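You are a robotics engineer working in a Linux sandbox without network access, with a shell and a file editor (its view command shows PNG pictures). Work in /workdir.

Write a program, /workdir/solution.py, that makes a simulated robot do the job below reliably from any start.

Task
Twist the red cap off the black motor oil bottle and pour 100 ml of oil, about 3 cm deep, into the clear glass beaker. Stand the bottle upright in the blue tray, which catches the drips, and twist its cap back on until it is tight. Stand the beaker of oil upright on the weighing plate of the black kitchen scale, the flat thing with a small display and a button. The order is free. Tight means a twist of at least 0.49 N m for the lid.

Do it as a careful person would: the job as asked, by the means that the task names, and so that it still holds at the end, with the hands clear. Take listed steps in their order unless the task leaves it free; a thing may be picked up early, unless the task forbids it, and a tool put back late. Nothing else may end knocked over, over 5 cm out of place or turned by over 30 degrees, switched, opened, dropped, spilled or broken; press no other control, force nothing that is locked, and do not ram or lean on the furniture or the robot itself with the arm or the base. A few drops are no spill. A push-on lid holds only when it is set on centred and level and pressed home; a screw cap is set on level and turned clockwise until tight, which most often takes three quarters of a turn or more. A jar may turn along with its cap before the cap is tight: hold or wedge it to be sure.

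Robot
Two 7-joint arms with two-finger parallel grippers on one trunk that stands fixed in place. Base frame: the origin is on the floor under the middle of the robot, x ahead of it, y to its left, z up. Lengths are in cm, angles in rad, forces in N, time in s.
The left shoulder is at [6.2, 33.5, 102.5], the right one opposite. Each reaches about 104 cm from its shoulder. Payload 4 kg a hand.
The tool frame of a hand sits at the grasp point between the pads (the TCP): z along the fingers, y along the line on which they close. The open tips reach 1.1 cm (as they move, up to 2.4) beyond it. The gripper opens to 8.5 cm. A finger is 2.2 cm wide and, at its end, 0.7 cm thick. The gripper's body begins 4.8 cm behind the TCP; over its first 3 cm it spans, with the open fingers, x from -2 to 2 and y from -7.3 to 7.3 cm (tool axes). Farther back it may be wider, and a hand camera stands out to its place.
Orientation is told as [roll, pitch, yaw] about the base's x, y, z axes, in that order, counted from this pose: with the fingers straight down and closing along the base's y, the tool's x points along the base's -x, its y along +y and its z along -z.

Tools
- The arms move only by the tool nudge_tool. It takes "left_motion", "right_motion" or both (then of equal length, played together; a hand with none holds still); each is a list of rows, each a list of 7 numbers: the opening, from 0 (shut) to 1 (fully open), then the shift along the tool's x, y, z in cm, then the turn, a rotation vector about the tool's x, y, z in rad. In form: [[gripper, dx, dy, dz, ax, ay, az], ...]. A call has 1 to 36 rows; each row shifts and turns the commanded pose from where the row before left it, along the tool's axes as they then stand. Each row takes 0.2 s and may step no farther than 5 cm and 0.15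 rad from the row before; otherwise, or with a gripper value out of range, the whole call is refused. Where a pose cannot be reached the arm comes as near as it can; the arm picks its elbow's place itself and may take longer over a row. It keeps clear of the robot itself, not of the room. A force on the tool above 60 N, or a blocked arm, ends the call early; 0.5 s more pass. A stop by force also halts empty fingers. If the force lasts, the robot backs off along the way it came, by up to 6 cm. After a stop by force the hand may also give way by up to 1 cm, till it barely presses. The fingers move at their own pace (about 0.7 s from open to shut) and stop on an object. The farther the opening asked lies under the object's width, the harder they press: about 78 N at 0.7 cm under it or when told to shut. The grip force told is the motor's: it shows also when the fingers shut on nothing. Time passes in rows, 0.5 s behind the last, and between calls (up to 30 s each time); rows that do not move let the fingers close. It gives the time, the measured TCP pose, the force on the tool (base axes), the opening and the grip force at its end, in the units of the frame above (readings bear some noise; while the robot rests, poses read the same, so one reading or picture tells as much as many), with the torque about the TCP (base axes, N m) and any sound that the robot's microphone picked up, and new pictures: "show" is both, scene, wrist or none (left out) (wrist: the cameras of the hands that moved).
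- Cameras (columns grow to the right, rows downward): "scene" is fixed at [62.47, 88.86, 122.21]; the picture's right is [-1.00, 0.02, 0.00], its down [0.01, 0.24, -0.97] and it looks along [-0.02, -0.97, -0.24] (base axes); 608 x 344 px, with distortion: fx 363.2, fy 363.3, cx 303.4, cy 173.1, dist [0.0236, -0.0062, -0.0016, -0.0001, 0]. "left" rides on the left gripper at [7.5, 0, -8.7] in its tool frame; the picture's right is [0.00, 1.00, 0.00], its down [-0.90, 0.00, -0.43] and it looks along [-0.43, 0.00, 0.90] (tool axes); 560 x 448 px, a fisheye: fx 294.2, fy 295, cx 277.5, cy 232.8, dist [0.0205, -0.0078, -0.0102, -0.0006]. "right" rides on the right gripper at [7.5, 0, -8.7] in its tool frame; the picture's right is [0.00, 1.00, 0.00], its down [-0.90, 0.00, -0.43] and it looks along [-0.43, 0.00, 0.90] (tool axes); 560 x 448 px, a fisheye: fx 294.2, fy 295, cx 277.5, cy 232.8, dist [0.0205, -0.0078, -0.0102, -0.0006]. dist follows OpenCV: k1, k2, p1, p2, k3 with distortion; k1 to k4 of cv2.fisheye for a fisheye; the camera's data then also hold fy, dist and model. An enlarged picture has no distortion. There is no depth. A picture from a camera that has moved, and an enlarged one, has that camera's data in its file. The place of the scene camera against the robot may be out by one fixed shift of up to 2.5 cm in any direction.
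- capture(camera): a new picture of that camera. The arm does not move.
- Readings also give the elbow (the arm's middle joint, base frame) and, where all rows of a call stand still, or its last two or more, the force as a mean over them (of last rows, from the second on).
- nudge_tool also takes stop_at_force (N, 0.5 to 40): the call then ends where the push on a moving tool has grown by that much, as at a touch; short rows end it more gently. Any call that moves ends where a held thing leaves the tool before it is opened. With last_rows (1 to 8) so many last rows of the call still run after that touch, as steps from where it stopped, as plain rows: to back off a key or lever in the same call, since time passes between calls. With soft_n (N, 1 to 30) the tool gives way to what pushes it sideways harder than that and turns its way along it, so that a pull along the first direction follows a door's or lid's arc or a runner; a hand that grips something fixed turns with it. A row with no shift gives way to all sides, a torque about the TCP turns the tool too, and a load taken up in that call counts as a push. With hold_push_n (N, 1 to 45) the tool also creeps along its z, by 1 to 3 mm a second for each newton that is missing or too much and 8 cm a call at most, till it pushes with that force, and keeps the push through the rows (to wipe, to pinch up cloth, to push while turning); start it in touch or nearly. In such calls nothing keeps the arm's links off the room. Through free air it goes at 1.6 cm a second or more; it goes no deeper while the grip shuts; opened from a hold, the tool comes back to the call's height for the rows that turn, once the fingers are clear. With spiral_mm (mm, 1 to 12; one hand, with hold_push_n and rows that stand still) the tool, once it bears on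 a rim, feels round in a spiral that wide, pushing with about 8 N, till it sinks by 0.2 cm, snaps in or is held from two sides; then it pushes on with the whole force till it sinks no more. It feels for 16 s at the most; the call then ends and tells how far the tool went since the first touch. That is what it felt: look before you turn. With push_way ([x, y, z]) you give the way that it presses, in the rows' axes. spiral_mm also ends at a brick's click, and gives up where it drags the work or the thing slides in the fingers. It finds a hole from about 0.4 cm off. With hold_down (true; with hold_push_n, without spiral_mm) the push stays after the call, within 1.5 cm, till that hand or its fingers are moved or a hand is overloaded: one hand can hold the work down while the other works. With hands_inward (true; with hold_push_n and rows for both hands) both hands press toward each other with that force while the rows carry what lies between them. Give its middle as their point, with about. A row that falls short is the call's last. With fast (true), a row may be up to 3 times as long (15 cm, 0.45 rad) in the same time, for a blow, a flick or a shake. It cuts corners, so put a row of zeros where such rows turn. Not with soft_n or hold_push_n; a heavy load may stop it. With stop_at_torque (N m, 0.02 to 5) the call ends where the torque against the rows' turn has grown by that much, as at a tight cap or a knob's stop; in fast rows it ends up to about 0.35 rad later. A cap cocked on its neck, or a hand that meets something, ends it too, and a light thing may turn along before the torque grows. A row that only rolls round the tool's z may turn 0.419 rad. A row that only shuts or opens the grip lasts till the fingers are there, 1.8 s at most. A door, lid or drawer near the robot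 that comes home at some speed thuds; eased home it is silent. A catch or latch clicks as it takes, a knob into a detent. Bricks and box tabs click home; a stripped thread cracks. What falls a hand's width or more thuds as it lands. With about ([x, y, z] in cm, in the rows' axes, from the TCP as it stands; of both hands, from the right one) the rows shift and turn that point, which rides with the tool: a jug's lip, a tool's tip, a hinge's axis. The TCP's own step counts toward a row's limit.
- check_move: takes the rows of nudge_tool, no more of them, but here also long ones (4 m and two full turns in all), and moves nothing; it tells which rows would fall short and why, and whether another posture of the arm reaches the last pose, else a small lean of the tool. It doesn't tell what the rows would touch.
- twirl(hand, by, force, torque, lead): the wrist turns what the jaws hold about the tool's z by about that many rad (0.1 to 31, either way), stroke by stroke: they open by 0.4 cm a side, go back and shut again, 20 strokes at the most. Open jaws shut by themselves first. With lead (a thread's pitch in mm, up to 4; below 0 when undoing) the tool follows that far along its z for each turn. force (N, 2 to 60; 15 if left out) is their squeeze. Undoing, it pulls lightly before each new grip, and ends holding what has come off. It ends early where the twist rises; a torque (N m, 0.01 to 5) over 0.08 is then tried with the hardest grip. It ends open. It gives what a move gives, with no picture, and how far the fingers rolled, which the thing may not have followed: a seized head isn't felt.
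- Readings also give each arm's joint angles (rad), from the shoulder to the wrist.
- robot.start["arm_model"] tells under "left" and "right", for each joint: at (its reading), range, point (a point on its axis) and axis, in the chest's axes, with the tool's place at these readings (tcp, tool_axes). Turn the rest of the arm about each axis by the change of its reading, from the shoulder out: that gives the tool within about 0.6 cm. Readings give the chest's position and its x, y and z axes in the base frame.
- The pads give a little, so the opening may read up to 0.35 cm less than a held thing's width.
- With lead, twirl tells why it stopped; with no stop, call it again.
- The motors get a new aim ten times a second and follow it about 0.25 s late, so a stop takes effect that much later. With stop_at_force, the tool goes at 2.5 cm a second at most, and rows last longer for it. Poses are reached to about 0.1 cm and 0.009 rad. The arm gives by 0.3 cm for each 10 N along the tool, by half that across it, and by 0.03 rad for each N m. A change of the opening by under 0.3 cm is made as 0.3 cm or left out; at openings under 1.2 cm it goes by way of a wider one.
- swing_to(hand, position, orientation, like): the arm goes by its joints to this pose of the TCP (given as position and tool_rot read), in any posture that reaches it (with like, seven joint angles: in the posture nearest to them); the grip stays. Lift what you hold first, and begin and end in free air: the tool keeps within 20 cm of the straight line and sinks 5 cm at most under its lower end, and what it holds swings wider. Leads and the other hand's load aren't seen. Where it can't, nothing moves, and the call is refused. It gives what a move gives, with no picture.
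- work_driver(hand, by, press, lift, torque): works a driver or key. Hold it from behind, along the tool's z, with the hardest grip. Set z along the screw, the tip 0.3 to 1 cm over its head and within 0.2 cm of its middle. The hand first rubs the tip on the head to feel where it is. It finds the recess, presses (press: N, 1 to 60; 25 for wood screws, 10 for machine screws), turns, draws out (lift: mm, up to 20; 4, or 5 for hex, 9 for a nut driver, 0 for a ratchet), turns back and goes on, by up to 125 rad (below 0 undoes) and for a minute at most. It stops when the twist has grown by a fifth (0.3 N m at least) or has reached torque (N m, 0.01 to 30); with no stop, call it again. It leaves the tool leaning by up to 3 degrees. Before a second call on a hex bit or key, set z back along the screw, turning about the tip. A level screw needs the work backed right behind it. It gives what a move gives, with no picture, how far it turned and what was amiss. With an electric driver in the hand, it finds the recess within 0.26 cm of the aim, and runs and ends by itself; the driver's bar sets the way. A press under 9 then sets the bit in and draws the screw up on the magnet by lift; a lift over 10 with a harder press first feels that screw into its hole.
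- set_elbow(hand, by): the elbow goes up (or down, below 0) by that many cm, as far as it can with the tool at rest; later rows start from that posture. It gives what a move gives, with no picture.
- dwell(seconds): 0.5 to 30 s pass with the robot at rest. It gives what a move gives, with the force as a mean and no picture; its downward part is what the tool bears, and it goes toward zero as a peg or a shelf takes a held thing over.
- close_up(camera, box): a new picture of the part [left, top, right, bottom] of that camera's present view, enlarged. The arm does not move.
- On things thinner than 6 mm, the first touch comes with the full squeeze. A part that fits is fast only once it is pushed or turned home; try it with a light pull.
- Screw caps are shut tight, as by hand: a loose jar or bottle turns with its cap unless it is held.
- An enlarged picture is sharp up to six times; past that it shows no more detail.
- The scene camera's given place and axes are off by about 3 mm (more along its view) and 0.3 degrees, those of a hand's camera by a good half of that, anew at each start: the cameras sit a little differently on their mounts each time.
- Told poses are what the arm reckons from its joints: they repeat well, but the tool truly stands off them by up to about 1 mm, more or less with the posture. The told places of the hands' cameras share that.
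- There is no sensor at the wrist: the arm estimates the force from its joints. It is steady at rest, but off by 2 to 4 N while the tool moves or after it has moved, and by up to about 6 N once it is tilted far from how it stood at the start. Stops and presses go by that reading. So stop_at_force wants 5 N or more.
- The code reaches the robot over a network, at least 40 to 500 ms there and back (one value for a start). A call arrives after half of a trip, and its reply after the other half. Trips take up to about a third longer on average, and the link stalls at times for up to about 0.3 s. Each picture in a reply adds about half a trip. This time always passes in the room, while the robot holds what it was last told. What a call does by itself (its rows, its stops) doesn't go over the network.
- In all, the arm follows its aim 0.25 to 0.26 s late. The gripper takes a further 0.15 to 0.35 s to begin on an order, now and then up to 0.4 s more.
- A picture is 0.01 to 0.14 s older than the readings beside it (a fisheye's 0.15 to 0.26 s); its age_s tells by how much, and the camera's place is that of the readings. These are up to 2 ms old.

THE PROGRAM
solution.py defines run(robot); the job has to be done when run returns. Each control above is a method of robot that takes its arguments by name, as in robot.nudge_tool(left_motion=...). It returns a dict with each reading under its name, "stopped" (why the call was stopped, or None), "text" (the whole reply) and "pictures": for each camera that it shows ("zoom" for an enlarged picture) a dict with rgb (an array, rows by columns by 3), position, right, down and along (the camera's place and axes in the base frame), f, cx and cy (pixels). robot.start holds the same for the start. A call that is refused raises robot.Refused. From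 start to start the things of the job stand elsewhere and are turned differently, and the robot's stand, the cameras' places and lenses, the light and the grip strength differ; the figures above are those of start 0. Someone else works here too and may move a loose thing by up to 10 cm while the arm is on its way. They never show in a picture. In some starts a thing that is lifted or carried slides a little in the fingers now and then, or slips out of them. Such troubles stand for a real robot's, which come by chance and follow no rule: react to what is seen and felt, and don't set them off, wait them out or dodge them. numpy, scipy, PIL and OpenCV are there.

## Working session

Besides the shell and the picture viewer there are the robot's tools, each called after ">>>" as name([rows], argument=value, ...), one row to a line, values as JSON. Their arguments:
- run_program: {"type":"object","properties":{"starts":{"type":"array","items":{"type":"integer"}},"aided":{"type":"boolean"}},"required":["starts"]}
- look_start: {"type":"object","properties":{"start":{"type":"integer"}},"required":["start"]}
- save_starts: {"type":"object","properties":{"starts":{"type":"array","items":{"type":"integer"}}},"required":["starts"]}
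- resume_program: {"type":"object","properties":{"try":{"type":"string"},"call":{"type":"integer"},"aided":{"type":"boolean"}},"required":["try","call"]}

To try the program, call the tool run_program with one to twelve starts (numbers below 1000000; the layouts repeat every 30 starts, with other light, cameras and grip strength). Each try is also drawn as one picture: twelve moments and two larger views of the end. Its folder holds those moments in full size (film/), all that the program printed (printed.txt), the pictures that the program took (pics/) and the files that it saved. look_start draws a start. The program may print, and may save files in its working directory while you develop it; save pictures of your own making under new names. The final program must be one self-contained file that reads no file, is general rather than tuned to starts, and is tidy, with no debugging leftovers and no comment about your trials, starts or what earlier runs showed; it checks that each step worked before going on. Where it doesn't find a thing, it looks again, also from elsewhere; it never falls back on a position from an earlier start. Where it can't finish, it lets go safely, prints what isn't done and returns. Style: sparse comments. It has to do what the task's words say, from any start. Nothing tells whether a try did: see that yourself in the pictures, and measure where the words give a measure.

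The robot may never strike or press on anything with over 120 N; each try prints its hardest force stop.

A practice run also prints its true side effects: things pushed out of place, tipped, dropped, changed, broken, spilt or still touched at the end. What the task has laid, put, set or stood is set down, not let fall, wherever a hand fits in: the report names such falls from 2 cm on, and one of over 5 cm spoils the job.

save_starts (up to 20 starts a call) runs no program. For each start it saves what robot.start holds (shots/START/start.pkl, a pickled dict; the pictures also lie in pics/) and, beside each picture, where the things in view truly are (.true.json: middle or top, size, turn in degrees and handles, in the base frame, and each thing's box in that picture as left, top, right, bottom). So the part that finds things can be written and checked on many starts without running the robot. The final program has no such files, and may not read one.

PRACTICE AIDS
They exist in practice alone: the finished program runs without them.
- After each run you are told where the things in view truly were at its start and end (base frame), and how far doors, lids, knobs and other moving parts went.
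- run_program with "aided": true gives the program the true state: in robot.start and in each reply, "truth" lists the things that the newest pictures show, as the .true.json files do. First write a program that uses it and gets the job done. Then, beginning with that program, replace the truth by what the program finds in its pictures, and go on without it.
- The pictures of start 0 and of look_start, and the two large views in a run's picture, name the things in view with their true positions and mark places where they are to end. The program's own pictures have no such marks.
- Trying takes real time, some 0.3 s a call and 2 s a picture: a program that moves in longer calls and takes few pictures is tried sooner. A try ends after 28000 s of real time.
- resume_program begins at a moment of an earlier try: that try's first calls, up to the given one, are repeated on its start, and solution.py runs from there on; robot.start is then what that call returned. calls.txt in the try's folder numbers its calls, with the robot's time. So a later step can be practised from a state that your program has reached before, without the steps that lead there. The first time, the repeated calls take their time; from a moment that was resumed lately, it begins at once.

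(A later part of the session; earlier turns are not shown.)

```bash
cd /workdir && cat src/d_job.py
```

```text
WANTED_ML = 100.0
TIGHT_NM = 0.75
CAP_PITCH, BODY_PITCH, BEAKER_PITCH, WATCH_PITCH = 55.0, 15.0, 55.0, 38.0
STROKE = 105.0
THREAD_PITCH = 0.4
BODY_HOLD = np.array([-2.3, 0.0, 12.0])
STAND_OFF = 8.0
LOOKOUTS = [((36.0, 26.0, 130.0), 0.0, 54.0), ((50.0, 16.0, 130.0), 0.0, 60.0), ((40.0, 36.0, 124.0), -25.0, 45.0)]
FINDERS = {"bottle": find_bottle, "beaker": find_beaker, "tray": find_tray, "scale": find_scale, "cap": find_cap}

# balls that enclose what is carried: x, y, z from its foot, and radius
LOADS = {
    "bottle": np.array([(x, 0, z, 3.0) for x in (-3, 3) for z in (3.0, 8.0, 13.0)]),
    "beaker": np.array([(0, 0, 3.8, 3.8)]),
}


def place_balls(balls, origin, axes):
    return origin[..., None, :] + np.einsum("...ij,kj->...ki", axes, balls[:, :3])


def grip_pose(place, heading, pitch, height, behind=0.0):
    return place + height * UP - behind * way(heading), aim(heading, pitch)


def body_pose(place, heading):
    return grip_pose(place, heading, BODY_PITCH, BODY_HOLD[2], -BODY_HOLD[0])


def cap_pose(place, heading, middle, depth=0.0):
    return grip_pose(place, heading, CAP_PITCH, middle + 1.45 - depth, 0.65 - 0.4 * depth)


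def backed_off(pose):
    return pose[0] - STAND_OFF * pose[1][..., 2], pose[1]


def watch_pose(place, heading):
    return grip_pose(place, heading, WATCH_PITCH, 10.5, 17.0)


def tilted_bottle(beaker, heading, tilt):
    """The bottle's foot and axes when tilted to its left, as low over the beaker as is safe."""
    heights = np.arange(0, LIP_HEIGHT, 0.3)
    underside = bottle_halves(heights)[1] + np.where(np.abs(heights - BODY_HOLD[2]) < 2.5, 1.4, 0) - NECK_RADIUS
    cos, sin = np.cos(np.radians(tilt)), np.sin(np.radians(tilt))
    lead = np.interp(tilt, (0, 25), (-8.5, -1.0))
    ahead = lead + underside * cos + (heights - LIP_HEIGHT) * sin
    above = (heights - LIP_HEIGHT) * cos - underside * sin
    floor = np.clip(BEAKER_HEIGHT + 1.3 + 6 * (ahead + BEAKER_RADIUS + 0.8), min(1 + tilt / 4, 3.0), BEAKER_HEIGHT + 1.3)
    lip = beaker + lead * way(heading + 90.0) + (floor - above).max() * UP
    axes = spin(heading) @ turn([-np.radians(tilt), 0, 0])
    return lip - axes @ (0, NECK_RADIUS, LIP_HEIGHT), axes


def best(options, margin, cost=0.0):
    """The option with the least cost among those with a good margin, else with the best margin."""
    return options[np.argmax(np.minimum(margin, 3.5) + 0.05 * np.minimum(margin, 8) - cost)]


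class Job:
    def __init__(self, robot):
        readings = dict(robot.start)
        self.left, self.right = Arm(robot, readings, "left"), Arm(robot, readings, "right")
        self.readings = readings
        self.things = {}
        self.edge = self.clutter = None
        self.hold = BODY_HOLD
        self.neck_error = np.zeros(3)
        self.oil = 0.0

    # Looking

    def park(self, arm, lookout=LOOKOUTS[0]):
        (x, y, z), heading, pitch = lookout
        sign = 1 if arm is self.left else -1
        arm.travel(np.array([x, sign * y, z]), sign * heading, pitch)

    def survey(self, *kinds):
        """Finds these things from above with the free hands, from further places if need be."""
        arms = [arm for arm in (self.left, self.right) if not arm.held_width]
        missing = list(kinds)
        for lookout in LOOKOUTS:
            for arm in arms:
                self.park(arm, lookout)
            views = [arm.look() for arm in arms]
            self.edge = self.edge or find_edge(views)
            for kind in list(missing):
                thing = FINDERS[kind](views, (self.edge, *WORK_ZONE[1:]) if kind == "scale" else WORK_ZONE)
                if thing:
                    self.things[kind] = thing
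                    missing.remove(kind)
            if not missing:
                break
        for arm in arms:
            self.park(arm)
        if missing:
            raise Failed(f"the {missing[0]} was not found")
        if self.clutter is None:
            self.clutter = find_clutter(views, self.things.values(), self.edge)

    def shift_of(self, kind, view):
        """Looks for a thing near its known place; how far it has moved, or None if it is not seen."""
        known = self.things[kind]
        seen = FINDERS[kind]([view], zone_round(known.place, 13 + SIZES[kind][0]))
        if seen is None:
            return None
        self.things[kind] = seen
        return length((seen.place - known.place)[:2])

    def begin(self):
        for arm, sign in ((self.left, 1), (self.right, -1)):
            (x, y, z), heading, pitch = LOOKOUTS[0]
            arm.swing(np.array([x, sign * y, z]), heading, pitch, WRIST_BENT_DOWN)
        self.survey("bottle", "beaker", "tray", "scale")

    # Planning

    def clearance(self, points, ignore=()):
        cells = points[..., :2] - (MAP_ZONE[0], MAP_ZONE[2])
        beside = map_coordinates(self.clutter, np.moveaxis(cells, -1, 0), order=1, mode="nearest")
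        gaps = [1.5 + np.hypot(beside, np.maximum(points[..., 2] - BENCH - 17, 0))]
        gaps += [thing.distance(points) for kind, thing in self.things.items() if kind not in ignore]
        return np.minimum.reduce(gaps)

    def room(self, arm, pose, ignore=()):
        """The least margin of these hand poses to the things, the other hand and the arm's limits."""
        other = self.right if arm is self.left else self.left
        points = place_balls(HAND, *pose)
        gaps = self.clearance(points, ignore)
        if other.held_width:
            for ball, radius in zip(place_balls(HAND, other.position, other.axes), HAND[:, 3]):
                gaps = np.minimum(gaps, length(points - ball) - radius - 1)
        return np.minimum((gaps - HAND[:, 3]).min(-1), arm.ease(*pose) + 1)

    def room_to_grip(self, arm, pose, ignore):
        return np.minimum(self.room(arm, pose, ignore), self.room(arm, backed_off(pose), ignore))

    def free_spots(self, margin):
        grid = level_grid((self.edge + margin, self.edge + 32, -30, 30), 0.0, 2.0)
        return grid.reshape(-1, 3)

    def pour_heading(self):
        beaker = self.things["beaker"].place
        headings, margins = np.arange(-10.0, 91, 5), []
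        for heading in headings:
            feet, axes = map(np.array, zip(*(tilted_bottle(beaker, heading, tilt) for tilt in (0, 25, 50, 70, 95))))
            pose = feet + axes @ BODY_HOLD, axes @ aim(0.0, BODY_PITCH)
            load = self.clearance(place_balls(LOADS["bottle"], feet, axes), ("bottle", "beaker", "cap")) - 2
            strain = 88 - length(pose[0] - SHOULDERS["right"])
            margins.append(min(self.room(self.right, pose, ("bottle", "beaker")).min(), load.min(), strain.min(),
                               feet[0, 0] - self.edge - 1))
        return best(headings, np.array(margins), 0.01 * np.abs(headings - 25))

    def stroke_start(self, places):
        """For bottles at these places, the left hand's best heading to begin a stroke at, and its margin."""
        starts = np.arange(-130.0, -30, 10)
        margins = np.minimum.reduce([
            self.left.ease(*cap_pose(places[:, None], starts + share * STROKE, CAP_MIDDLE + 3)) for share in (0, 0.5, 1)])
        middle = self.left.radial(places)[:, None] - starts - STROKE / 2
        return starts[np.argmax(np.minimum(margins, 4) - 0.01 * np.abs(middle), axis=1)], margins.max(axis=1)

    def station(self):
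        """Where and how the bottle is to stand while its cap is worked."""
        pour_heading = self.pour_heading()
        pour_start = tilted_bottle(self.things["beaker"].place, pour_heading, 0)[0]
        places, headings = self.free_spots(7.0), np.arange(0.0, 91, 10)
        standing = self.clearance(places + UP, ("bottle",)) - 5.5
        margin = np.minimum(standing, self.stroke_start(places)[1] + 1)[:, None]
        margin = np.minimum(margin, self.room_to_grip(self.right, body_pose(places[:, None], headings), ("bottle",)))
        cost = (0.03 * length(places - pour_start) + 0.01 * length(places - self.things["bottle"].place))[:, None]
        cost = cost + 0.005 * np.abs(headings - pour_heading)
        options = [(place, heading) for place in places for heading in headings]
        return best(options, margin.ravel(), cost.ravel())

    def hover(self, points, radius):
        """The height at which a load steps over the low things near these points."""
        height = np.full(points.shape[:-1], 1.0)
        for thing in self.things.values():
            top = SIZES[thing.kind][3]
            if top < 5:
                beside = thing.distance(points * (1, 1, 0) + thing.place * UP) - radius
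                height = np.maximum(height, top + 1.1 - 1.2 * np.maximum(beside - 1.5, 0))
        return height.max(-1)

    def route(self, arm, kind, foot, yaw, goal, goal_yaw):
        """Hand poses that take a load low over the bench, by the best point on the way."""
        share = np.linspace(0, 1, 16)[:, None]
        start, goal = at(foot), at(goal)
        vias = np.vstack([(start + goal) / 2, self.free_spots(4.0)[::2]])[:, None]
        feet = np.concatenate([start + (vias - start) * share, vias + (goal - vias) * share[1:]], axis=1)
        covered = np.cumsum(length(np.diff(feet, axis=1, prepend=feet[:, :1])), axis=1) + 1e-6
        turned = (goal_yaw - yaw) * covered / covered[:, -1:]
        load_axes = np.stack([way(yaw + turned), way(yaw + turned + 90), np.broadcast_to(UP, feet.shape)], -1)
        balls = place_balls(LOADS[kind], feet, load_axes)
        feet = feet + self.hover(balls, LOADS[kind][:, 3])[..., None] * UP
        grip = spin(yaw).T
        pose = feet + load_axes @ (grip @ (arm.position - foot)), load_axes @ (grip @ aim(arm.heading, arm.pitch))
        gaps = self.clearance(balls, (kind, "tray", "scale", "cap")) - LOADS[kind][:, 3]
        margin = np.minimum.reduce([gaps.min(-1), self.room(arm, pose, (kind,)), feet[..., 0] - self.edge - 2])
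        chosen = np.argmin(covered[:, -1] + 4 * (np.maximum(3 - margin, 0) ** 2).sum(-1))
        effort = covered[chosen] + np.abs(turned[chosen]) / 4
        marks = np.linspace(0, effort[-1], int(effort[-1] / 1.2) + 2)
        path = np.column_stack([np.interp(marks, effort, x) for x in (*pose[0][chosen].T, turned[chosen])])
        return [(x[:3], aim(arm.heading + x[3], arm.pitch)) for x in path]

    # Handling

    def approach(self, arm, kind, plan, opening=FULL_OPENING):
        """Brings the open hand round a thing, following it if it has been moved; `plan` gives the pose."""
        for _ in range(5):
            tcp, heading, pitch = plan()
            arm.opening = opening
            arm.travel(tcp - STAND_OFF * aim(heading, pitch)[:, 2], heading, pitch)
            before = self.things[kind].place
            shift = self.shift_of(kind, arm.look())
            if shift is None:
                self.survey(kind)
            elif shift < 1.5:
                tcp = tcp + (self.things[kind].place - before) * (1, 1, 0)
                arm.move(tcp - (STAND_OFF - 1) * aim(heading, pitch)[:, 2])
                if not arm.touch(tcp - arm.position, 9):
                    return
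                self.withdraw(arm)
        raise Failed(f"the {kind} could not be reached")

    def withdraw(self, arm):
        arm.move(arm.position - STAND_OFF * arm.axes[:, 2], step=1.5)

    def set_down(self, arm, gap, force):
        """Lowers what the hand holds till it bears, about `gap` lower."""
        floor = arm.position[2] - gap
        if gap > 2:
            arm.move(arm.position - (gap - 1.8) * UP, step=1.0)
        for push in (force, force + 4):
            if not arm.touch((floor - 2.0 - arm.position[2]) * UP, push):
                raise Failed(f"the {arm.side} hand found nothing to set its load on")
            if arm.position[2] < floor + 0.5:
                return

    def carry(self, arm, kind, gauge, goal):
        """Carries a load to `goal()`, looking at it on the way; `gauge` gives its foot and yaw."""
        for leg in range(14):
            foot, yaw = gauge()
            place, goal_yaw = goal()
            if leg and length((foot - place)[:2]) < 0.6 and abs(goal_yaw - yaw) < 3:
                return foot
            poses = self.route(arm, kind, foot, yaw, place, goal_yaw)
            arm.drive(arm.line(poses[0][0], step=0.6) + poses[1:15 if len(poses) > 20 else None])
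        raise Failed(f"the {kind} could not be brought to its place")

    def cap_in_hand(self, arm):
        guess = arm.position + 0.5 * way(arm.heading) - 1.1 * UP
        middle, quality = fit_cap([arm.look()], guess, rise=True)
        if quality < 0.25 or length(middle - guess) > 3:
            raise Slipped(f"the cap is not in the {arm.side} hand")
        return middle - spin(arm.heading) @ arm.sight_error

    def bottle_in_hand(self):
        """The foot and axes of the bottle that the right hand holds by its body."""
        axes = self.right.axes @ aim(0.0, BODY_PITCH).T
        foot = find_neck(self.right.look(), self.right.position - axes @ self.hold, axes)
        if foot is not None:
            self.hold = axes.T @ (self.right.position - foot)
        return self.right.position - axes @ self.hold, axes

    def move_bottle(self, goal, floor=0.0):
        """The right hand takes the closed bottle by its cap and stands it at `goal()`."""
        arm = self.right

        def plan():
            bottle, (place, yaw) = self.things["bottle"], goal()
            change = wrap(yaw - bottle.yaw, 180)
            headings = arm.radial(bottle.place) + np.arange(-70.0, 71, 5)
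            margin = np.minimum(
                self.room_to_grip(arm, cap_pose(bottle.place, headings, CAP_MIDDLE), ("bottle",)),
                self.room_to_grip(arm, cap_pose(place, headings + change, CAP_MIDDLE + 2), ("bottle",)))
            off_radial = np.hypot(headings - arm.radial(bottle.place), headings + change - arm.radial(place))
            heading = best(headings, margin, 0.01 * off_radial)
            return cap_pose(bottle.place, heading, CAP_MIDDLE, 0.7)[0], heading, CAP_PITCH

        def gauge():
            return self.cap_in_hand(arm) - CAP_MIDDLE * UP, arm.heading + twist

        self.approach(arm, "bottle", plan, 7.5)
        arm.grip(2 * CAP_RADIUS)
        twist = goal()[1] - wrap(goal()[1] - self.things["bottle"].yaw, 180) - arm.heading
        foot = self.carry(arm, "bottle", gauge, goal)
        self.set_down(arm, foot[2] - BENCH - floor, 8)
        self.things["bottle"] = Thing("bottle", at(foot), arm.heading + twist)
        arm.open(7.5)
        self.withdraw(arm)

    def carry_open_bottle(self, place, heading):
        return self.carry(self.right, "bottle", lambda: (self.bottle_in_hand()[0], self.right.heading),
                          lambda: (place, heading))

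    # The steps of the job

    def take_bottle(self):
        """Stands the bottle where both hands can work on it, and grips its body."""
        arm = self.right
        place, heading = self.station()
        self.move_bottle(lambda: (place, heading))
        if self.shift_of("bottle", arm.look()) is None:
            raise Failed("the bottle is not where it was stood")
        bottle = self.things["bottle"]
        heading += wrap(bottle.yaw - heading, 180)
        self.park(arm)
        start = backed_off(body_pose(bottle.place, heading))[0] + UP
        arm.swing(at(start, 36), heading, BODY_PITCH, WRIST_BENT_UP)
        self.survey_while_held("bottle")
        arm.open()
        arm.move(start)
        middle, quality = fit_cap([arm.look()], bottle.place + CAP_MIDDLE * UP)
        if quality < 0.3 or length((middle - bottle.place)[:2]) > 1.5:
            raise Failed("the bottle has been moved")
        if arm.touch(body_pose(bottle.place, heading)[0] - arm.position, 9):
            raise Failed("the right hand met something on its way to the bottle")
        arm.grip(2 * SIZES["bottle"][1])
        self.hold = BODY_HOLD
        self.things["bottle"] = replace(bottle, yaw=heading)

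    def survey_while_held(self, kind):
        pass

    def stroke(self, middle, degrees, **options):
        """Turns the cap in the left hand about its axis, following the thread."""
        arm = self.left
        poses = [(middle + spin(angle) @ (arm.position - middle) + UP * THREAD_PITCH * angle / 360, spin(angle) @ arm.axes)
                 for angle in np.linspace(0, degrees, int(abs(degrees) / 5) + 2)[1:]]
        return arm.follow(poses, **options)

    def grip_cap(self, middle, heading):
        """The left hand swings open round the cap on the bottle to `heading` and grips it."""
        arm = self.left
        arm.open(6.5)
        arm.move(cap_pose(at(middle), heading, middle[2] - BENCH)[0], heading)
        middle = self.cap_in_hand(arm)
        arm.move(cap_pose(at(middle), heading, middle[2] - BENCH)[0], heading)
        arm.grip(2 * CAP_RADIUS)
        return middle

    def uncap(self):
        arm = self.left
        start = self.stroke_start(self.things["bottle"].place[None])[0][0]
        self.approach(arm, "bottle", lambda: (
            cap_pose(self.things["bottle"].place, start + STROKE, CAP_MIDDLE)[0], start + STROKE, CAP_PITCH), 6.5)
        # seen from both ends of the stroke, the camera's error turns with the hand and the cap stays put
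        first, first_axes = self.cap_in_hand(arm), spin(arm.heading)
        arm.move(cap_pose(at(first), start, CAP_MIDDLE)[0], start)
        second, second_axes = self.cap_in_hand(arm), spin(arm.heading)
        level = np.linalg.solve((first_axes - second_axes)[:2, :2], (first - second)[:2])
        arm.sight_error = arm.sight_error + (*level, (first + second)[2] / 2 - BENCH - CAP_MIDDLE)
        middle = self.cap_in_hand(arm)
        self.neck_error = (middle - self.bottle_in_hand()[0]) * (1, 1, 0)
        for strokes in range(1, 10):
            middle = self.grip_cap(middle, start)
            if self.stroke(middle, STROKE):
                raise Failed("the cap does not turn")
            if strokes >= 3:
                seated = arm.position
                if not arm.touch(3 * UP, 12):
                    print("neck", self.neck_error, (self.cap_in_hand(arm) - self.bottle_in_hand()[0]), arm.sight_error)
                    return
                arm.move(seated)
        raise Failed("the cap does not come off")

    def lay_cap_aside(self):
        arm = self.left
        bottle = self.things["bottle"].place
        pour_start = tilted_bottle(self.things["beaker"].place, self.pour_heading(), 0)[0]
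        places, headings = self.free_spots(4.0), np.arange(-100.0, 31, 10)
        lane = length(places[:, None] - np.linspace(bottle, pour_start, 8)).min(-1) - 7
        margin = np.minimum(self.clearance(places + UP) - 3, lane)[:, None]
        margin = np.minimum(margin, self.room_to_grip(arm, cap_pose(places[:, None], headings, 1.1), ()))
        cost = 0.02 * length(places - bottle)[:, None] + 0.005 * np.abs(headings - arm.radial(places)[:, None])
        place, heading = best([(place, heading) for place in places for heading in headings], margin.ravel(), cost.ravel())
        arm.travel(cap_pose(place, heading, 1.1)[0] + 2.5 * UP, heading, CAP_PITCH, 2.5)
        middle = self.cap_in_hand(arm)
        self.set_down(arm, middle[2] - CAP_HEIGHT / 2 - BENCH, 6)
        arm.open(6.5)
        self.withdraw(arm)
        self.things["cap"] = Thing("cap", at(middle))
        if self.shift_of("cap", arm.look()) is None:
            self.survey("cap")

    def watch_beaker(self):
        """The left hand goes where it sees into the beaker past the bottle; returns the heading to pour at."""
        for _ in range(4):
            beaker, heading = self.things["beaker"].place, self.pour_heading()
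            headings = heading + np.arange(-150.0, -44, 5)
            side = best(headings, self.room(self.left, watch_pose(beaker, headings)), 0.01 * np.abs(headings - heading + 85))
            self.left.travel(watch_pose(beaker, side)[0], side, WATCH_PITCH)
            shift = self.shift_of("beaker", self.left.look())
            if shift is None:
                self.survey("beaker")
            elif shift < 1.5:
                return heading
        raise Failed("the beaker could not be kept in view")

    def tilt_bottle(self, heading, start, end, step):
        def pose(tilt, hold):
            foot, axes = tilted_bottle(self.things["beaker"].place, heading, tilt)
            return foot + axes @ hold, axes @ aim(0.0, BODY_PITCH)

        tilts = np.linspace(start, end, int(abs(end - start) / step) + 2)
        poses = [pose(tilt, self.hold) for tilt in tilts[1:]]
        self.right.drive(poses, start=self.aimed)
        self.aimed = poses[-1]

    def pour(self):
        station = self.things["bottle"].place, self.right.heading
        heading = self.watch_beaker()
        self.carry_open_bottle(tilted_bottle(self.things["beaker"].place, heading, 0)[0], heading)
        self.aimed = None
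        tilt, rate, then = 0.0, 0.0, self.readings["time"]

        def tilt_to(new, step=3.0):
            nonlocal tilt
            self.tilt_bottle(heading, tilt, new, step)
            tilt = new
            self.bottle_in_hand()

        for new in (25.0, 46.0):
            tilt_to(new)
            self.shift_of("beaker", self.left.look())
        for _ in range(150):
            now, before = self.readings["time"], self.oil
            self.oil = oil_volume(self.left.look(), self.things["beaker"])
            rate, pause, then = max(self.oil - before, 0) / max(now - then, 0.5), now - then, now
            if self.oil + 1.5 * rate >= WANTED_ML:
                flowing = tilt
                tilt_to(tilt - 12, 6.0)
                self.readings.update(self.right.robot.dwell(seconds=2.5))
                self.oil = oil_volume(self.left.look(), self.things["beaker"])
                if self.oil > WANTED_ML - 5:
                    break
                tilt_to(flowing - 0.5)
                then = self.readings["time"]
            elif tilt > 112:
                break
            elif self.oil == 0:
                tilt_to(tilt + 2)
            else:
                wanted_rate = np.clip((WANTED_ML - self.oil) / 8, 2.0, 5.0)
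                tilt_to(tilt + np.clip(0.25 * (wanted_rate - rate) + rate * pause / 30, -2, 1.2))
        for new in (40.0, 0.0):
            tilt_to(new, 4.0)
        foot = self.carry_open_bottle(*station)
        self.set_down(self.right, foot[2] - BENCH, 8)
        if abs(self.oil - WANTED_ML) > 12:
            raise Failed(f"the beaker holds about {self.oil:.0f} ml")

    def recap(self):
        arm = self.left
        self.right.open(7.5)
        self.right.grip(2 * SIZES["bottle"][1])

        def plan():
            place = self.things["cap"].place
            headings = np.arange(-110.0, 41, 5)
            margin = self.room_to_grip(arm, cap_pose(place, headings, 1.1), ("cap",))
            heading = best(headings, margin, 0.01 * np.abs(headings - arm.radial(place)))
            return cap_pose(place, heading, 1.2)[0], heading, CAP_PITCH

        self.approach(arm, "cap", plan, 6.5)
        arm.grip(2 * CAP_RADIUS)
        del self.things["cap"]
        neck = at(self.bottle_in_hand()[0] + self.neck_error)
        self.things["bottle"] = Thing("bottle", neck, self.right.heading)
        start = self.stroke_start(neck[None])[0][0] + STROKE
        arm.travel(cap_pose(neck, start, CAP_MIDDLE + 4.5)[0], start, CAP_PITCH, 2.5)
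        for _ in range(2):
            neck = at(self.bottle_in_hand()[0] + self.neck_error)
            arm.move(arm.position + neck + (CAP_MIDDLE + 3) * UP - self.cap_in_hand(arm), step=1.0)
        top = arm.position[2]
        if not arm.touch(-4 * UP, 7):
            raise Failed("the cap did not meet the neck")
        down = (arm.axes.T @ -UP).tolist()
        if top - arm.position[2] < 2.1:
            arm.follow([(arm.position, arm.axes)] * 2, hold_push_n=10, spiral_mm=4, push_way=down)
        middle = self.cap_in_hand(arm)
        turned = 0.0
        for _ in range(8):
            stopped = self.stroke(middle, -STROKE, hold_push_n=8, push_way=down, stop_at_torque=TIGHT_NM)
            turned += start - arm.heading
            print("recap", stopped, turned, arm.position, self.readings["left_torque"])
            if stopped:
                break
            middle = self.grip_cap(middle, start)
        else:
            raise Failed("the cap does not come tight")
        arm.open(6.5)
        self.withdraw(arm)
        self.park(arm)

    def bottle_to_tray(self):
        arm = self.right
        arm.open()
        self.withdraw(arm)
        arm.rise(36)
        (x, y, z), heading, pitch = LOOKOUTS[0]
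        arm.swing(np.array([x, -y, z]), heading, pitch, WRIST_BENT_DOWN)
        self.survey("bottle", "tray", "beaker")

        def goal():
            return self.things["tray"].place, self.things["tray"].yaw

        self.move_bottle(goal, 0.3)
        self.park(arm)

    def beaker_to_scale(self):
        arm = self.left
        self.survey("beaker", "scale")

        def plate():
            return self.things["scale"].place + PLATE_OFFSET * way(self.things["scale"].yaw)

        def best_heading(place):
            headings = np.arange(-100.0, 61, 5)
            margin = self.room_to_grip(arm, grip_pose(place, headings, BEAKER_PITCH, 7.3), ("beaker",))
            return best(headings, margin, 0.01 * np.abs(headings - arm.radial(place)))

        def plan():
            place = self.things["beaker"].place
            return place + 7.3 * UP, best_heading(place), BEAKER_PITCH

        self.approach(arm, "beaker", plan)
        arm.grip(2 * BEAKER_RADIUS, 6.6)
        foot = self.carry(arm, "beaker", lambda: (arm.position - 7.3 * UP, arm.heading),
                          lambda: (plate(), best_heading(plate() + 2 * UP)))
        self.set_down(arm, foot[2] - BENCH - SIZES["scale"][3], 6)
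        arm.open()
        self.withdraw(arm)
        self.park(arm)


def run(robot):
    job = Job(robot)
    for step in (job.begin, job.take_bottle, job.uncap, job.lay_cap_aside, job.pour, job.recap, job.bottle_to_tray,
                 job.beaker_to_scale):
        step()
```

```bash
cd /workdir && cat src/b_see.py
```

```text
class View:
    """A hand camera's picture, white-balanced, with the colour measures that the finders use."""

    def __init__(self, picture):
        self.picture = picture
        self.eye = np.array(picture["position"], float)
        self.axes = np.array([picture["right"], picture["down"], picture["along"]], float)
        rgb = cv2.GaussianBlur(np.asarray(picture["rgb"], np.float32), (0, 0), 0.7)
        pixels = rgb[::3, ::3].reshape(-1, 3)
        low, high = np.percentile(pixels.min(1), (84, 96))
        white = np.median(pixels[(pixels.min(1) >= low) & (pixels.min(1) <= high)], axis=0)
        red, green, blue = cv2.split(rgb / np.maximum(white, 1).astype(np.float32))
        value = np.maximum(red, np.maximum(green, blue))
        self.shade = -np.log(value + 0.06)
        self.dark = np.clip((0.62 - value) / 0.3, 0, 1)
        self.red = np.clip((red - np.maximum(green, blue)) / (red + 0.1) / 0.35, 0, 1)
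        self.blue = np.clip(np.minimum(blue - red, 2 * (blue - green)) / (blue + 0.1) / 0.35, 0, 1)
        self.yellow = np.clip(np.minimum(red - blue, 2 * (green - blue)) / (red + 0.1) / 0.4, 0, 1)
        self.colour = (value - np.minimum(red, np.minimum(green, blue))) / (value + 0.1)

    def project(self, points):
        x, y, z = np.moveaxis((points - self.eye) @ self.axes.T, -1, 0)
        radius = np.hypot(x, y) + 1e-9
        angle = np.arctan2(radius, z)
        gain = angle * np.polyval([*self.picture["dist"][3::-1], 1.0], np.minimum(angle, 1.25) ** 2) / radius
        return (self.picture["cx"] + self.picture["f"] * x * gain,
                self.picture["cy"] + self.picture["fy"] * y * gain)

    def sample(self, image, points, past_fingers=False):
        """The image at these points; NaN outside the picture and where the hand may be in the way."""
        u, v = self.project(points)
        maps = [np.atleast_2d(c).astype(np.float32) for c in (u, v)]
        values = cv2.remap(image, *maps, cv2.INTER_LINEAR, borderValue=np.nan).reshape(u.shape)
        u, v = u - self.picture["cx"], v - self.picture["cy"]
        seen = np.hypot(u, v) < 1.04 * self.picture["f"]
        if not past_fingers:
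            seen &= (v < 34) | ((np.abs(u) < 85) & (v < 130))
        return np.where(seen, values, np.nan)

    def edge(self, image, points, outward, gaps, past_fingers=False, limit=1.0):
        """By how much the image is higher just inside these outline points than just outside."""
        shifts = np.array(gaps)[:, None, None] * outward
        inner, outer = (self.sample(image, points + sign * shifts, past_fingers) for sign in (-1, 1))
        return float(np.nan_to_num(np.clip(inner - outer, -0.2 * limit, limit)).mean())

    def outline(self, image, solid, gaps, past_fingers=False):
        """How well the image shows the silhouette of a convex solid, from 0 to 1."""
        sight = solid.mean(0) - self.eye
        across = np.cross(self.axes[1], sight)
        plane = np.array([across, np.cross(sight, across)])
        plane /= length(plane)[:, None]
        rays = solid - self.eye
        flat = rays @ plane.T * (sight @ sight / (rays @ sight))[:, None]
        hull = flat[cv2.convexHull(flat.astype(np.float32), returnPoints=False)[:, 0]]
        sides = np.roll(hull, -1, axis=0) - hull
        ends = np.cumsum(length(sides))
        marks = (np.arange(120) + 0.5) * ends[-1] / 120
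        side = np.searchsorted(ends, marks)
        along = sides[side] / length(sides[side])[:, None]
        points = hull[side] + sides[side] - along * (ends[side] - marks)[:, None]
        outward = along[:, ::-1] * (1, -1)
        return self.edge(image, self.eye + sight + points @ plane, outward @ plane, gaps, past_fingers)


def climb(score, start, steps):
    """The parameters near `start` with the best score, and that score."""
    start, steps = np.array(start, float), np.array(steps, float)
    simplex = np.vstack([np.zeros(len(start)), np.eye(len(start))])
    result = minimize(lambda x: -score(start + x * steps), simplex[0], method="Nelder-Mead",
                      options={"initial_simplex": simplex, "xatol": 0.02, "fatol": 1e-3, "maxfev": 220})
    return start + result.x * steps, -result.fun


def level_grid(zone, height, cell):
    xs, ys = np.arange(zone[0], zone[1], cell), np.arange(zone[2], zone[3], cell)
    return np.stack(np.meshgrid(xs, ys, [BENCH + height], indexing="ij"), -1)[:, :, 0]


def zone_round(place, radius):
    return place[0] - radius, place[0] + radius, place[1] - radius, place[1] + radius


def best_patch(image, grid, kind, yaws, border):
    """The place and yaw at which a thing's footprint covers high values and its border low ones."""
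    cell = grid[1, 0, 0] - grid[0, 0, 0]
    reach = int((np.hypot(*SIZES[kind][:2]) + border) / cell) * cell
    patch = level_grid((-reach, reach + cell / 2) * 2, -30.0, cell)
    best = (-np.inf, None, None)
    for yaw in yaws:
        distance = Thing(kind, at((0, 0)), yaw).distance(patch)
        inside, around = distance < 0, (distance > border / 3) & (distance < border)
        kernel = (inside / inside.sum() - around / around.sum()).astype(np.float32)
        match = cv2.filter2D(np.nan_to_num(image), -1, kernel, borderType=cv2.BORDER_CONSTANT)
        if match.max() > best[0]:
            best = (match.max(), grid.reshape(-1, 3)[match.argmax()], yaw)
    return best[1][0], best[1][1], best[2]


def fit_thing(kind, score, start, least):
    for gaps, steps in (((0.4, 0.9), (0.7, 0.7, 6.0)), ((0.12, 0.3), (0.2, 0.2, 2.0))):
        start, quality = climb(lambda x: score(at(x), spin(x[2]).T, gaps), start, steps)
    return Thing(kind, at(start), start[2]) if quality >= least else None


def find_edge(views):
    """The x of the bench's near edge."""
    grid = level_grid((25.0, 60.0, -30.0, 30.0), 0.0, 0.25)
    dark = np.fmin.reduce([view.sample(view.dark, grid) for view in views])
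    profile = np.median(np.nan_to_num(dark, nan=1.0), axis=1)
    return grid[np.argmax(np.cumsum(profile - 0.2)), 0, 0]


def find_clutter(views, things, edge):
    """A map of the distance to whatever else lies on the bench, in cells of 1 cm."""
    grid = level_grid(MAP_ZONE, 1.0, 1.0)
    cover = np.fmin.reduce([view.sample(np.maximum(view.dark, view.colour / 0.4), grid) for view in views])
    taken = (np.nan_to_num(cover) > 0.8) & (grid[..., 0] > edge + 1.5)
    for thing in things:
        taken &= thing.distance(grid) > (7.0 if thing.kind == "bottle" else 2.5)
    taken = cv2.morphologyEx(taken.astype(np.uint8), cv2.MORPH_OPEN, np.ones((2, 2), np.uint8))
    return cv2.distanceTransform(1 - taken, cv2.DIST_L2, 5)


def fit_cap(views, middle, rise=False):
    """The middle of the cap near `middle` and the fit's quality; with `rise` its height is fitted too."""
    solid = cylinder(CAP_RADIUS, -CAP_HEIGHT / 2, CAP_HEIGHT / 2)
    free = np.eye(3)[:3 if rise else 2]
    for gaps, step in (((0.3, 0.7), 0.5), ((0.06, 0.15), 0.1)):
        shift, quality = climb(
            lambda x: np.mean([view.outline(view.red, middle + x @ free + solid, gaps, True) for view in views]),
            np.zeros(len(free)), np.full(len(free), step))
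        middle = middle + shift @ free
    return middle, quality


def find_cap(views, zone, height=CAP_HEIGHT / 2):
    """The red cap, given the height of its middle over the bench."""
    grid = level_grid(zone, height + 0.5, 0.4)
    reds = [np.nan_to_num(view.sample(view.red, grid)) for view in views]
    fits = [fit_cap(views, at(best_patch(red, grid, "cap", [0.0], 2.0), height))
            for red in [np.min(reds, axis=0), *reds][:2 * len(views) - 1]]
    middle, quality = max(fits, key=lambda fit: fit[1])
    return Thing("cap", at(middle)) if quality >= 0.35 / len(views) else None


def body_score(views):
    body = bottle_body()
    return lambda place, axes, gaps: np.mean([view.outline(view.dark, place + body @ axes, gaps) for view in views])


def find_bottle(views, zone):
    """The bottle with its cap on."""
    cap = find_cap(views, zone, CAP_MIDDLE)
    if cap is None:
        return None
    score = body_score(views)
    yaw = max(range(0, 180, 5), key=lambda yaw: score(cap.place, spin(yaw).T, (0.3, 0.7)))
    body = fit_thing("bottle", score, (*cap.place[:2], yaw), 0.2 / len(views))
    return body and replace(body, place=cap.place)


def find_tray(views, zone):
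    grid = level_grid(zone, 2.5, 0.5)
    blue = np.fmax.reduce([view.sample(view.blue, grid) for view in views])
    solid = np.vstack([ring(*SIZES["tray"]), ring(9.4, 5.9, 1.0, 0.0)])
    return fit_thing("tray", lambda place, axes, gaps: np.mean(
        [view.outline(view.blue, place + solid @ axes, gaps) for view in views]),
        best_patch(blue, grid, "tray", range(0, 180, 6), 3.0), 0.35 / len(views))


def find_scale(views, zone):
    """The scale, its yaw pointing from the display to the plate."""
    blacks = [view.dark * np.clip(2 - view.colour / 0.15, 0, 1) for view in views]
    grid = level_grid(zone, 1.5, 0.5)
    black = np.fmin.reduce([view.sample(image, grid) for view, image in zip(views, blacks)])
    solid = np.vstack([ring(*SIZES["scale"]), ring(*SIZES["scale"][:3], 0.3)])
    scale = fit_thing("scale", lambda place, axes, gaps: np.mean(
        [view.outline(image, place + solid @ axes, gaps) for view, image in zip(views, blacks)]),
        best_patch(black, grid, "scale", range(0, 180, 6), 2.0), 0.3 / len(views))
    if scale is None:
        return None
    display = level_grid((-9.6, -7.6, -2.0, 2.0), 1.8, 0.5) - at((0, 0))

    def darkness(yaw):
        points = scale.place + display @ spin(yaw).T
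        return np.nan_to_num(np.fmin.reduce([view.sample(view.dark, points) for view in views]), nan=0.6).mean()

    return replace(scale, yaw=wrap(min((scale.yaw, scale.yaw + 180), key=darkness)))


def rim_match(view, grid):
    """How plainly the beaker's rim, a thin dark line all round, shows about each point of the grid."""
    cell = grid[1, 0, 0] - grid[0, 0, 0]
    pad = int(5 / cell)
    shade = np.pad(view.sample(view.shade, grid), pad, constant_values=np.nan)
    sight = grid.mean((0, 1)) - view.eye

    def shifted(offset):
        row, column = pad + np.round(offset[:2] / cell).astype(int)
        return shade[row:row + grid.shape[0], column:column + grid.shape[1]]

    lines = []
    for heading in np.arange(0.0, 360, 7.5):
        across = np.cross(sight, way(heading + 90))
        apart = min(0.42 * length(across) / abs(across @ way(heading)), 1.3)
        inner, middle, outer = (shifted(way(heading) * (BEAKER_RADIUS - 0.1 + step)) for step in (-apart, 0, apart))
        lines.append(np.nan_to_num(np.clip((middle - np.maximum(inner, outer)) / 0.1, -0.2, 1)))
    return cv2.GaussianBlur(np.mean(lines, axis=0), (0, 0), 0.1 / cell)


def find_beaker(views, zone, foot=0.0):
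    """The beaker, given the height on which it stands; a faint rim counts only in the zone's middle."""
    expected = np.reshape(zone, (2, 2)).mean(1)
    for cell in (0.2, 0.05):
        grid = level_grid(zone, foot + BEAKER_HEIGHT, cell)
        match = sum(rim_match(view, grid) for view in views) + 0.16 * (length(grid[..., :2] - expected) < 1)
        spot = grid.reshape(-1, 3)[match.argmax()]
        zone = zone_round(spot, 5.5)
    return Thing("beaker", at(spot, foot)) if match.max() >= 0.37 * np.sqrt(len(views)) else None


def find_neck(view, foot, axes):
    """The foot of the bottle in the hand whose camera this is; the bottle's x points away from the hand."""
    heights = np.linspace(NECK_OUTLINE[-1, 2], NECK_OUTLINE[0, 2], 25)
    side = np.column_stack([np.interp(-heights, -NECK_OUTLINE[:, 2], column) for column in NECK_OUTLINE.T])
    top = ring(1.57, 1.57, 1.57, 20.88, 72)
    top = top[top[:, 0] > 0.6]
    points = np.vstack([side, side * (1, -1, 1), top]) @ axes.T
    outward = np.repeat([axes[:, 1], -axes[:, 1], axes[:, 2]], [len(side), len(side), len(top)], axis=0)

    def score(shift, gaps, contrast):
        return view.edge(view.shade, foot + axes @ shift + points, outward, gaps, limit=contrast)

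    slides = itertools.product(np.arange(-1.6, 1.7, 0.2), (-0.2, -0.1, 0, 0.1, 0.2), np.arange(-1.6, 1.7, 0.16))
    shift = max(slides, key=lambda slide: score(slide, (0.08,), 0.4))
    quality = score(shift, (0.08,), 0.4) / 0.4
    shift = climb(lambda x: score(x, (0.02, 0.04), 1.0), shift, (0.15, 0.04, 0.06))[0]
    return foot + axes @ shift if quality >= 0.5 else None


def oil_volume(view, beaker):
    """The oil in the beaker, in ml."""
    def score(x, gaps):
        body = cylinder(BEAKER_BORE, BEAKER_FLOOR, BEAKER_FLOOR + abs(x[2]))
        return view.outline(view.yellow, beaker.place + (x[0], x[1], 0) + body, gaps)

    depth = max(np.arange(0, 7, 0.1), key=lambda depth: score((0, 0, depth), (0.15, 0.4)))
    fit, quality = climb(lambda x: score(x, (0.1, 0.25)), (0, 0, depth), (0.15, 0.15, 0.15))
    return np.pi * BEAKER_BORE ** 2 * abs(fit[2]) if quality >= 0.12 else 0.0
```

```bash
cd /workdir && cat dev/harness.py; cat dev/lg.sh; cat dev/vw.py
```

```text
# ---- dev harness ----
import pickle, inspect, traceback
np.set_printoptions(precision=2, suppress=True, linewidth=200)
NAMES = {"bottle": "motor oil bottle", "beaker": "lab beaker", "tray": "bolt tray", "scale": "kitchen scale pan", "cap": "lid"}
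LOG = open("log.txt", "w", buffering=1)
TRUTH = {}
def log(*a): print(*a, file=LOG)
def where():
    return ">".join([f.function for f in inspect.stack(0)[2:] if f.function not in ("call", "follow", "drive", "look", "run", "<module>", "<lambda>", "_run_code", "_run_module_code", "run_path", "_run_module_as_main", "traced", "attempt")][::-1])
class Spy:
    def __init__(s, r): s.r, s.start, s.Refused, s.n, s.state, s.ref = r, r.start, r.Refused, 0, {k: v for k, v in r.start.items() if k not in ("pictures", "arm_model")}, {}
    def __getattr__(s, name):
        def call(**kw):
            rep = getattr(s.r, name)(**kw); s.n += 1
            s.state.update({k: v for k, v in rep.items() if k not in ("pictures", "truth")}); st = s.state; w = where()
            if name == "capture":
                c = kw["camera"]; pic = rep["pictures"][c]; T = {t["name"]: t for t in rep.get("truth") or []}
                TRUTH.clear(); TRUTH.update(T); s.ref.update(T)
                pickle.dump({**pic, "rgb": cv2.imencode(".png", pic["rgb"])[1], "truth": list(s.ref.values()), "fresh": list(T), "where": w, "state": st}, open(f"v{s.n:03d}_{c}.pkl", "wb"))
                TRUTH.update(s.ref)
                p = np.array(st[c + "_position"]); R = Rotation.from_euler("xyz", st[c + "_tool_rot"]).as_matrix() @ TOOL_AT_ZERO
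                near = [f"{k} tool{R.T @ (np.array(T[n]['centre']) - p)} tilt {T[n]['tilt']} yaw {T[n]['yaw']}" for k, n in NAMES.items() if n in T and "centre" in T[n] and st[c + "_width"] < 7.3 and length(np.array(T[n]["centre"]) - p) < (3 if k == "cap" else 6)]
                log(f"#{s.n} look {c} {w}", *near)
            else:
                for h in ("left", "right"):
                    if h + "_motion" in kw or kw.get("hand") == h:
                        log(f"#{s.n} t={st['time']:.1f} {h[0].upper()} {w} n{len(kw.get(h + '_motion', []))} p{np.array(st[h + '_position'])} w{st[h + '_width']:.2f} F{np.round(st[h + '_wrist_force'], 0)} T{np.array(st[h + '_torque'])} q{np.round(st[h + '_joint angles'], 1)}", *(["STOP " + rep["stopped"]] if rep.get("stopped") else []),
                            *[l for l in rep["text"].split("\n") if not l.startswith(("time", "left", "right", "chest", "stopped"))])
            return rep
        return call
def _err(kind, th):
    t = TRUTH.get(NAMES[kind])
    if th is None or t is None: return str(th)
    p = th.place + (PLATE_OFFSET * way(th.yaw) if kind == "scale" else 0); c = np.array(t.get("centre", t.get("top")))
    return f"{th.place[:2]} yaw {th.yaw:.0f} err {(p - c)[:2]}" + (f" {wrap(th.yaw - t['yaw'] - 90 * (kind == 'scale'), 180):.1f}" if kind in ("bottle", "tray", "scale") else "")
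def _trace(kind, f):
    def traced(*a, **k):
        th = f(*a, **k); log("   find", kind, _err(kind, th)); return th
    return traced
for _k in FINDERS: FINDERS[_k] = _trace(_k, FINDERS[_k])
_oil = oil_volume
def oil_volume(*a):
    v = _oil(*a); log(f"   oil {v}"); return v
def _method(name, show):
    f = getattr(Job, name)
    def traced(s, *a, **k):
        r = f(s, *a, **k); log("  ", name, show(s, r, a)); return r
    setattr(Job, name, traced)
def _true(n): return np.array(TRUTH[n]["centre"]) if n in TRUTH else np.full(3, np.nan)
_method("cap_in_hand", lambda s, r, a: f"{r} err {r - _true('lid')}")
_method("bottle_in_hand", lambda s, r, a: f"hold {s.hold} err {r[1].T @ (r[0] + 11.15 * r[1][:, 2] - _true('motor oil bottle'))} tilt {np.degrees(np.arccos(min(1, r[1][2, 2]))):.1f}")
_method("station", lambda s, r, a: r)
_method("pour_heading", lambda s, r, a: r)
_run = run
def run(robot):
    spy = Spy(robot)
    try: _run(spy)
    except Exception: log(traceback.format_exc()); print(traceback.format_exc()[-700:])
    log("END")
#!/bin/bash
# compact log view: lg.sh RUN [grep pattern]
f=$(ls -d /workdir/runs/$1* | head -1)/log.txt
grep -v -E '>(travel|park|withdraw|rise)[> ]' $f | sed -E 's/ q\[[^]]*\]//; s/[a-z_]+>//g; s/ +/ /g; s/\[ /[/g; s/\. / /g; s/\.\]/]/g; s/stopped in //; s/\((left|right) hand\)//' | cut -c1-${W:-150}
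import pickle,cv2,sys,glob,numpy as np
def load(f):
    d=pickle.load(open(f,'rb'))
    if d['rgb'].ndim<3 or d['rgb'].shape[-1]!=3: d['rgb']=cv2.imdecode(d['rgb'],1)
    return d
def pic(run,n): return load(glob.glob(f'runs/{run}*/v{int(n):03d}_*.pkl')[0])
def mont(ims,nc,out='dev/m.png'):
    ims=list(ims)
    while len(ims)%nc: ims.append(ims[0]*0)
    cv2.imwrite(out,np.vstack([np.hstack(ims[i:i+nc]) for i in range(0,len(ims),nc)])[...,::-1])
if __name__=='__main__':
    run=sys.argv[1]; ims=[]
    for a in sys.argv[2:]:
        if ':' in a: run,a=a.split(':')
        im=pic(run,a)['rgb'].copy(); cv2.putText(im,a,(3,440),0,.6,(255,0,255),2); ims.append(im)
    mont(ims,min(3,len(ims)))
```

```bash
cd /workdir && wc -l runs/017_start0/log.txt; W=200 dev/lg.sh runs/017_start0 | grep -n -i "oil" | head -80
```

```text
380 runs/017_start0/log.txtls: cannot access '/workdir/runs/runs/017_start0*': No such file or directory
grep: /log.txt: No such file or directory
```

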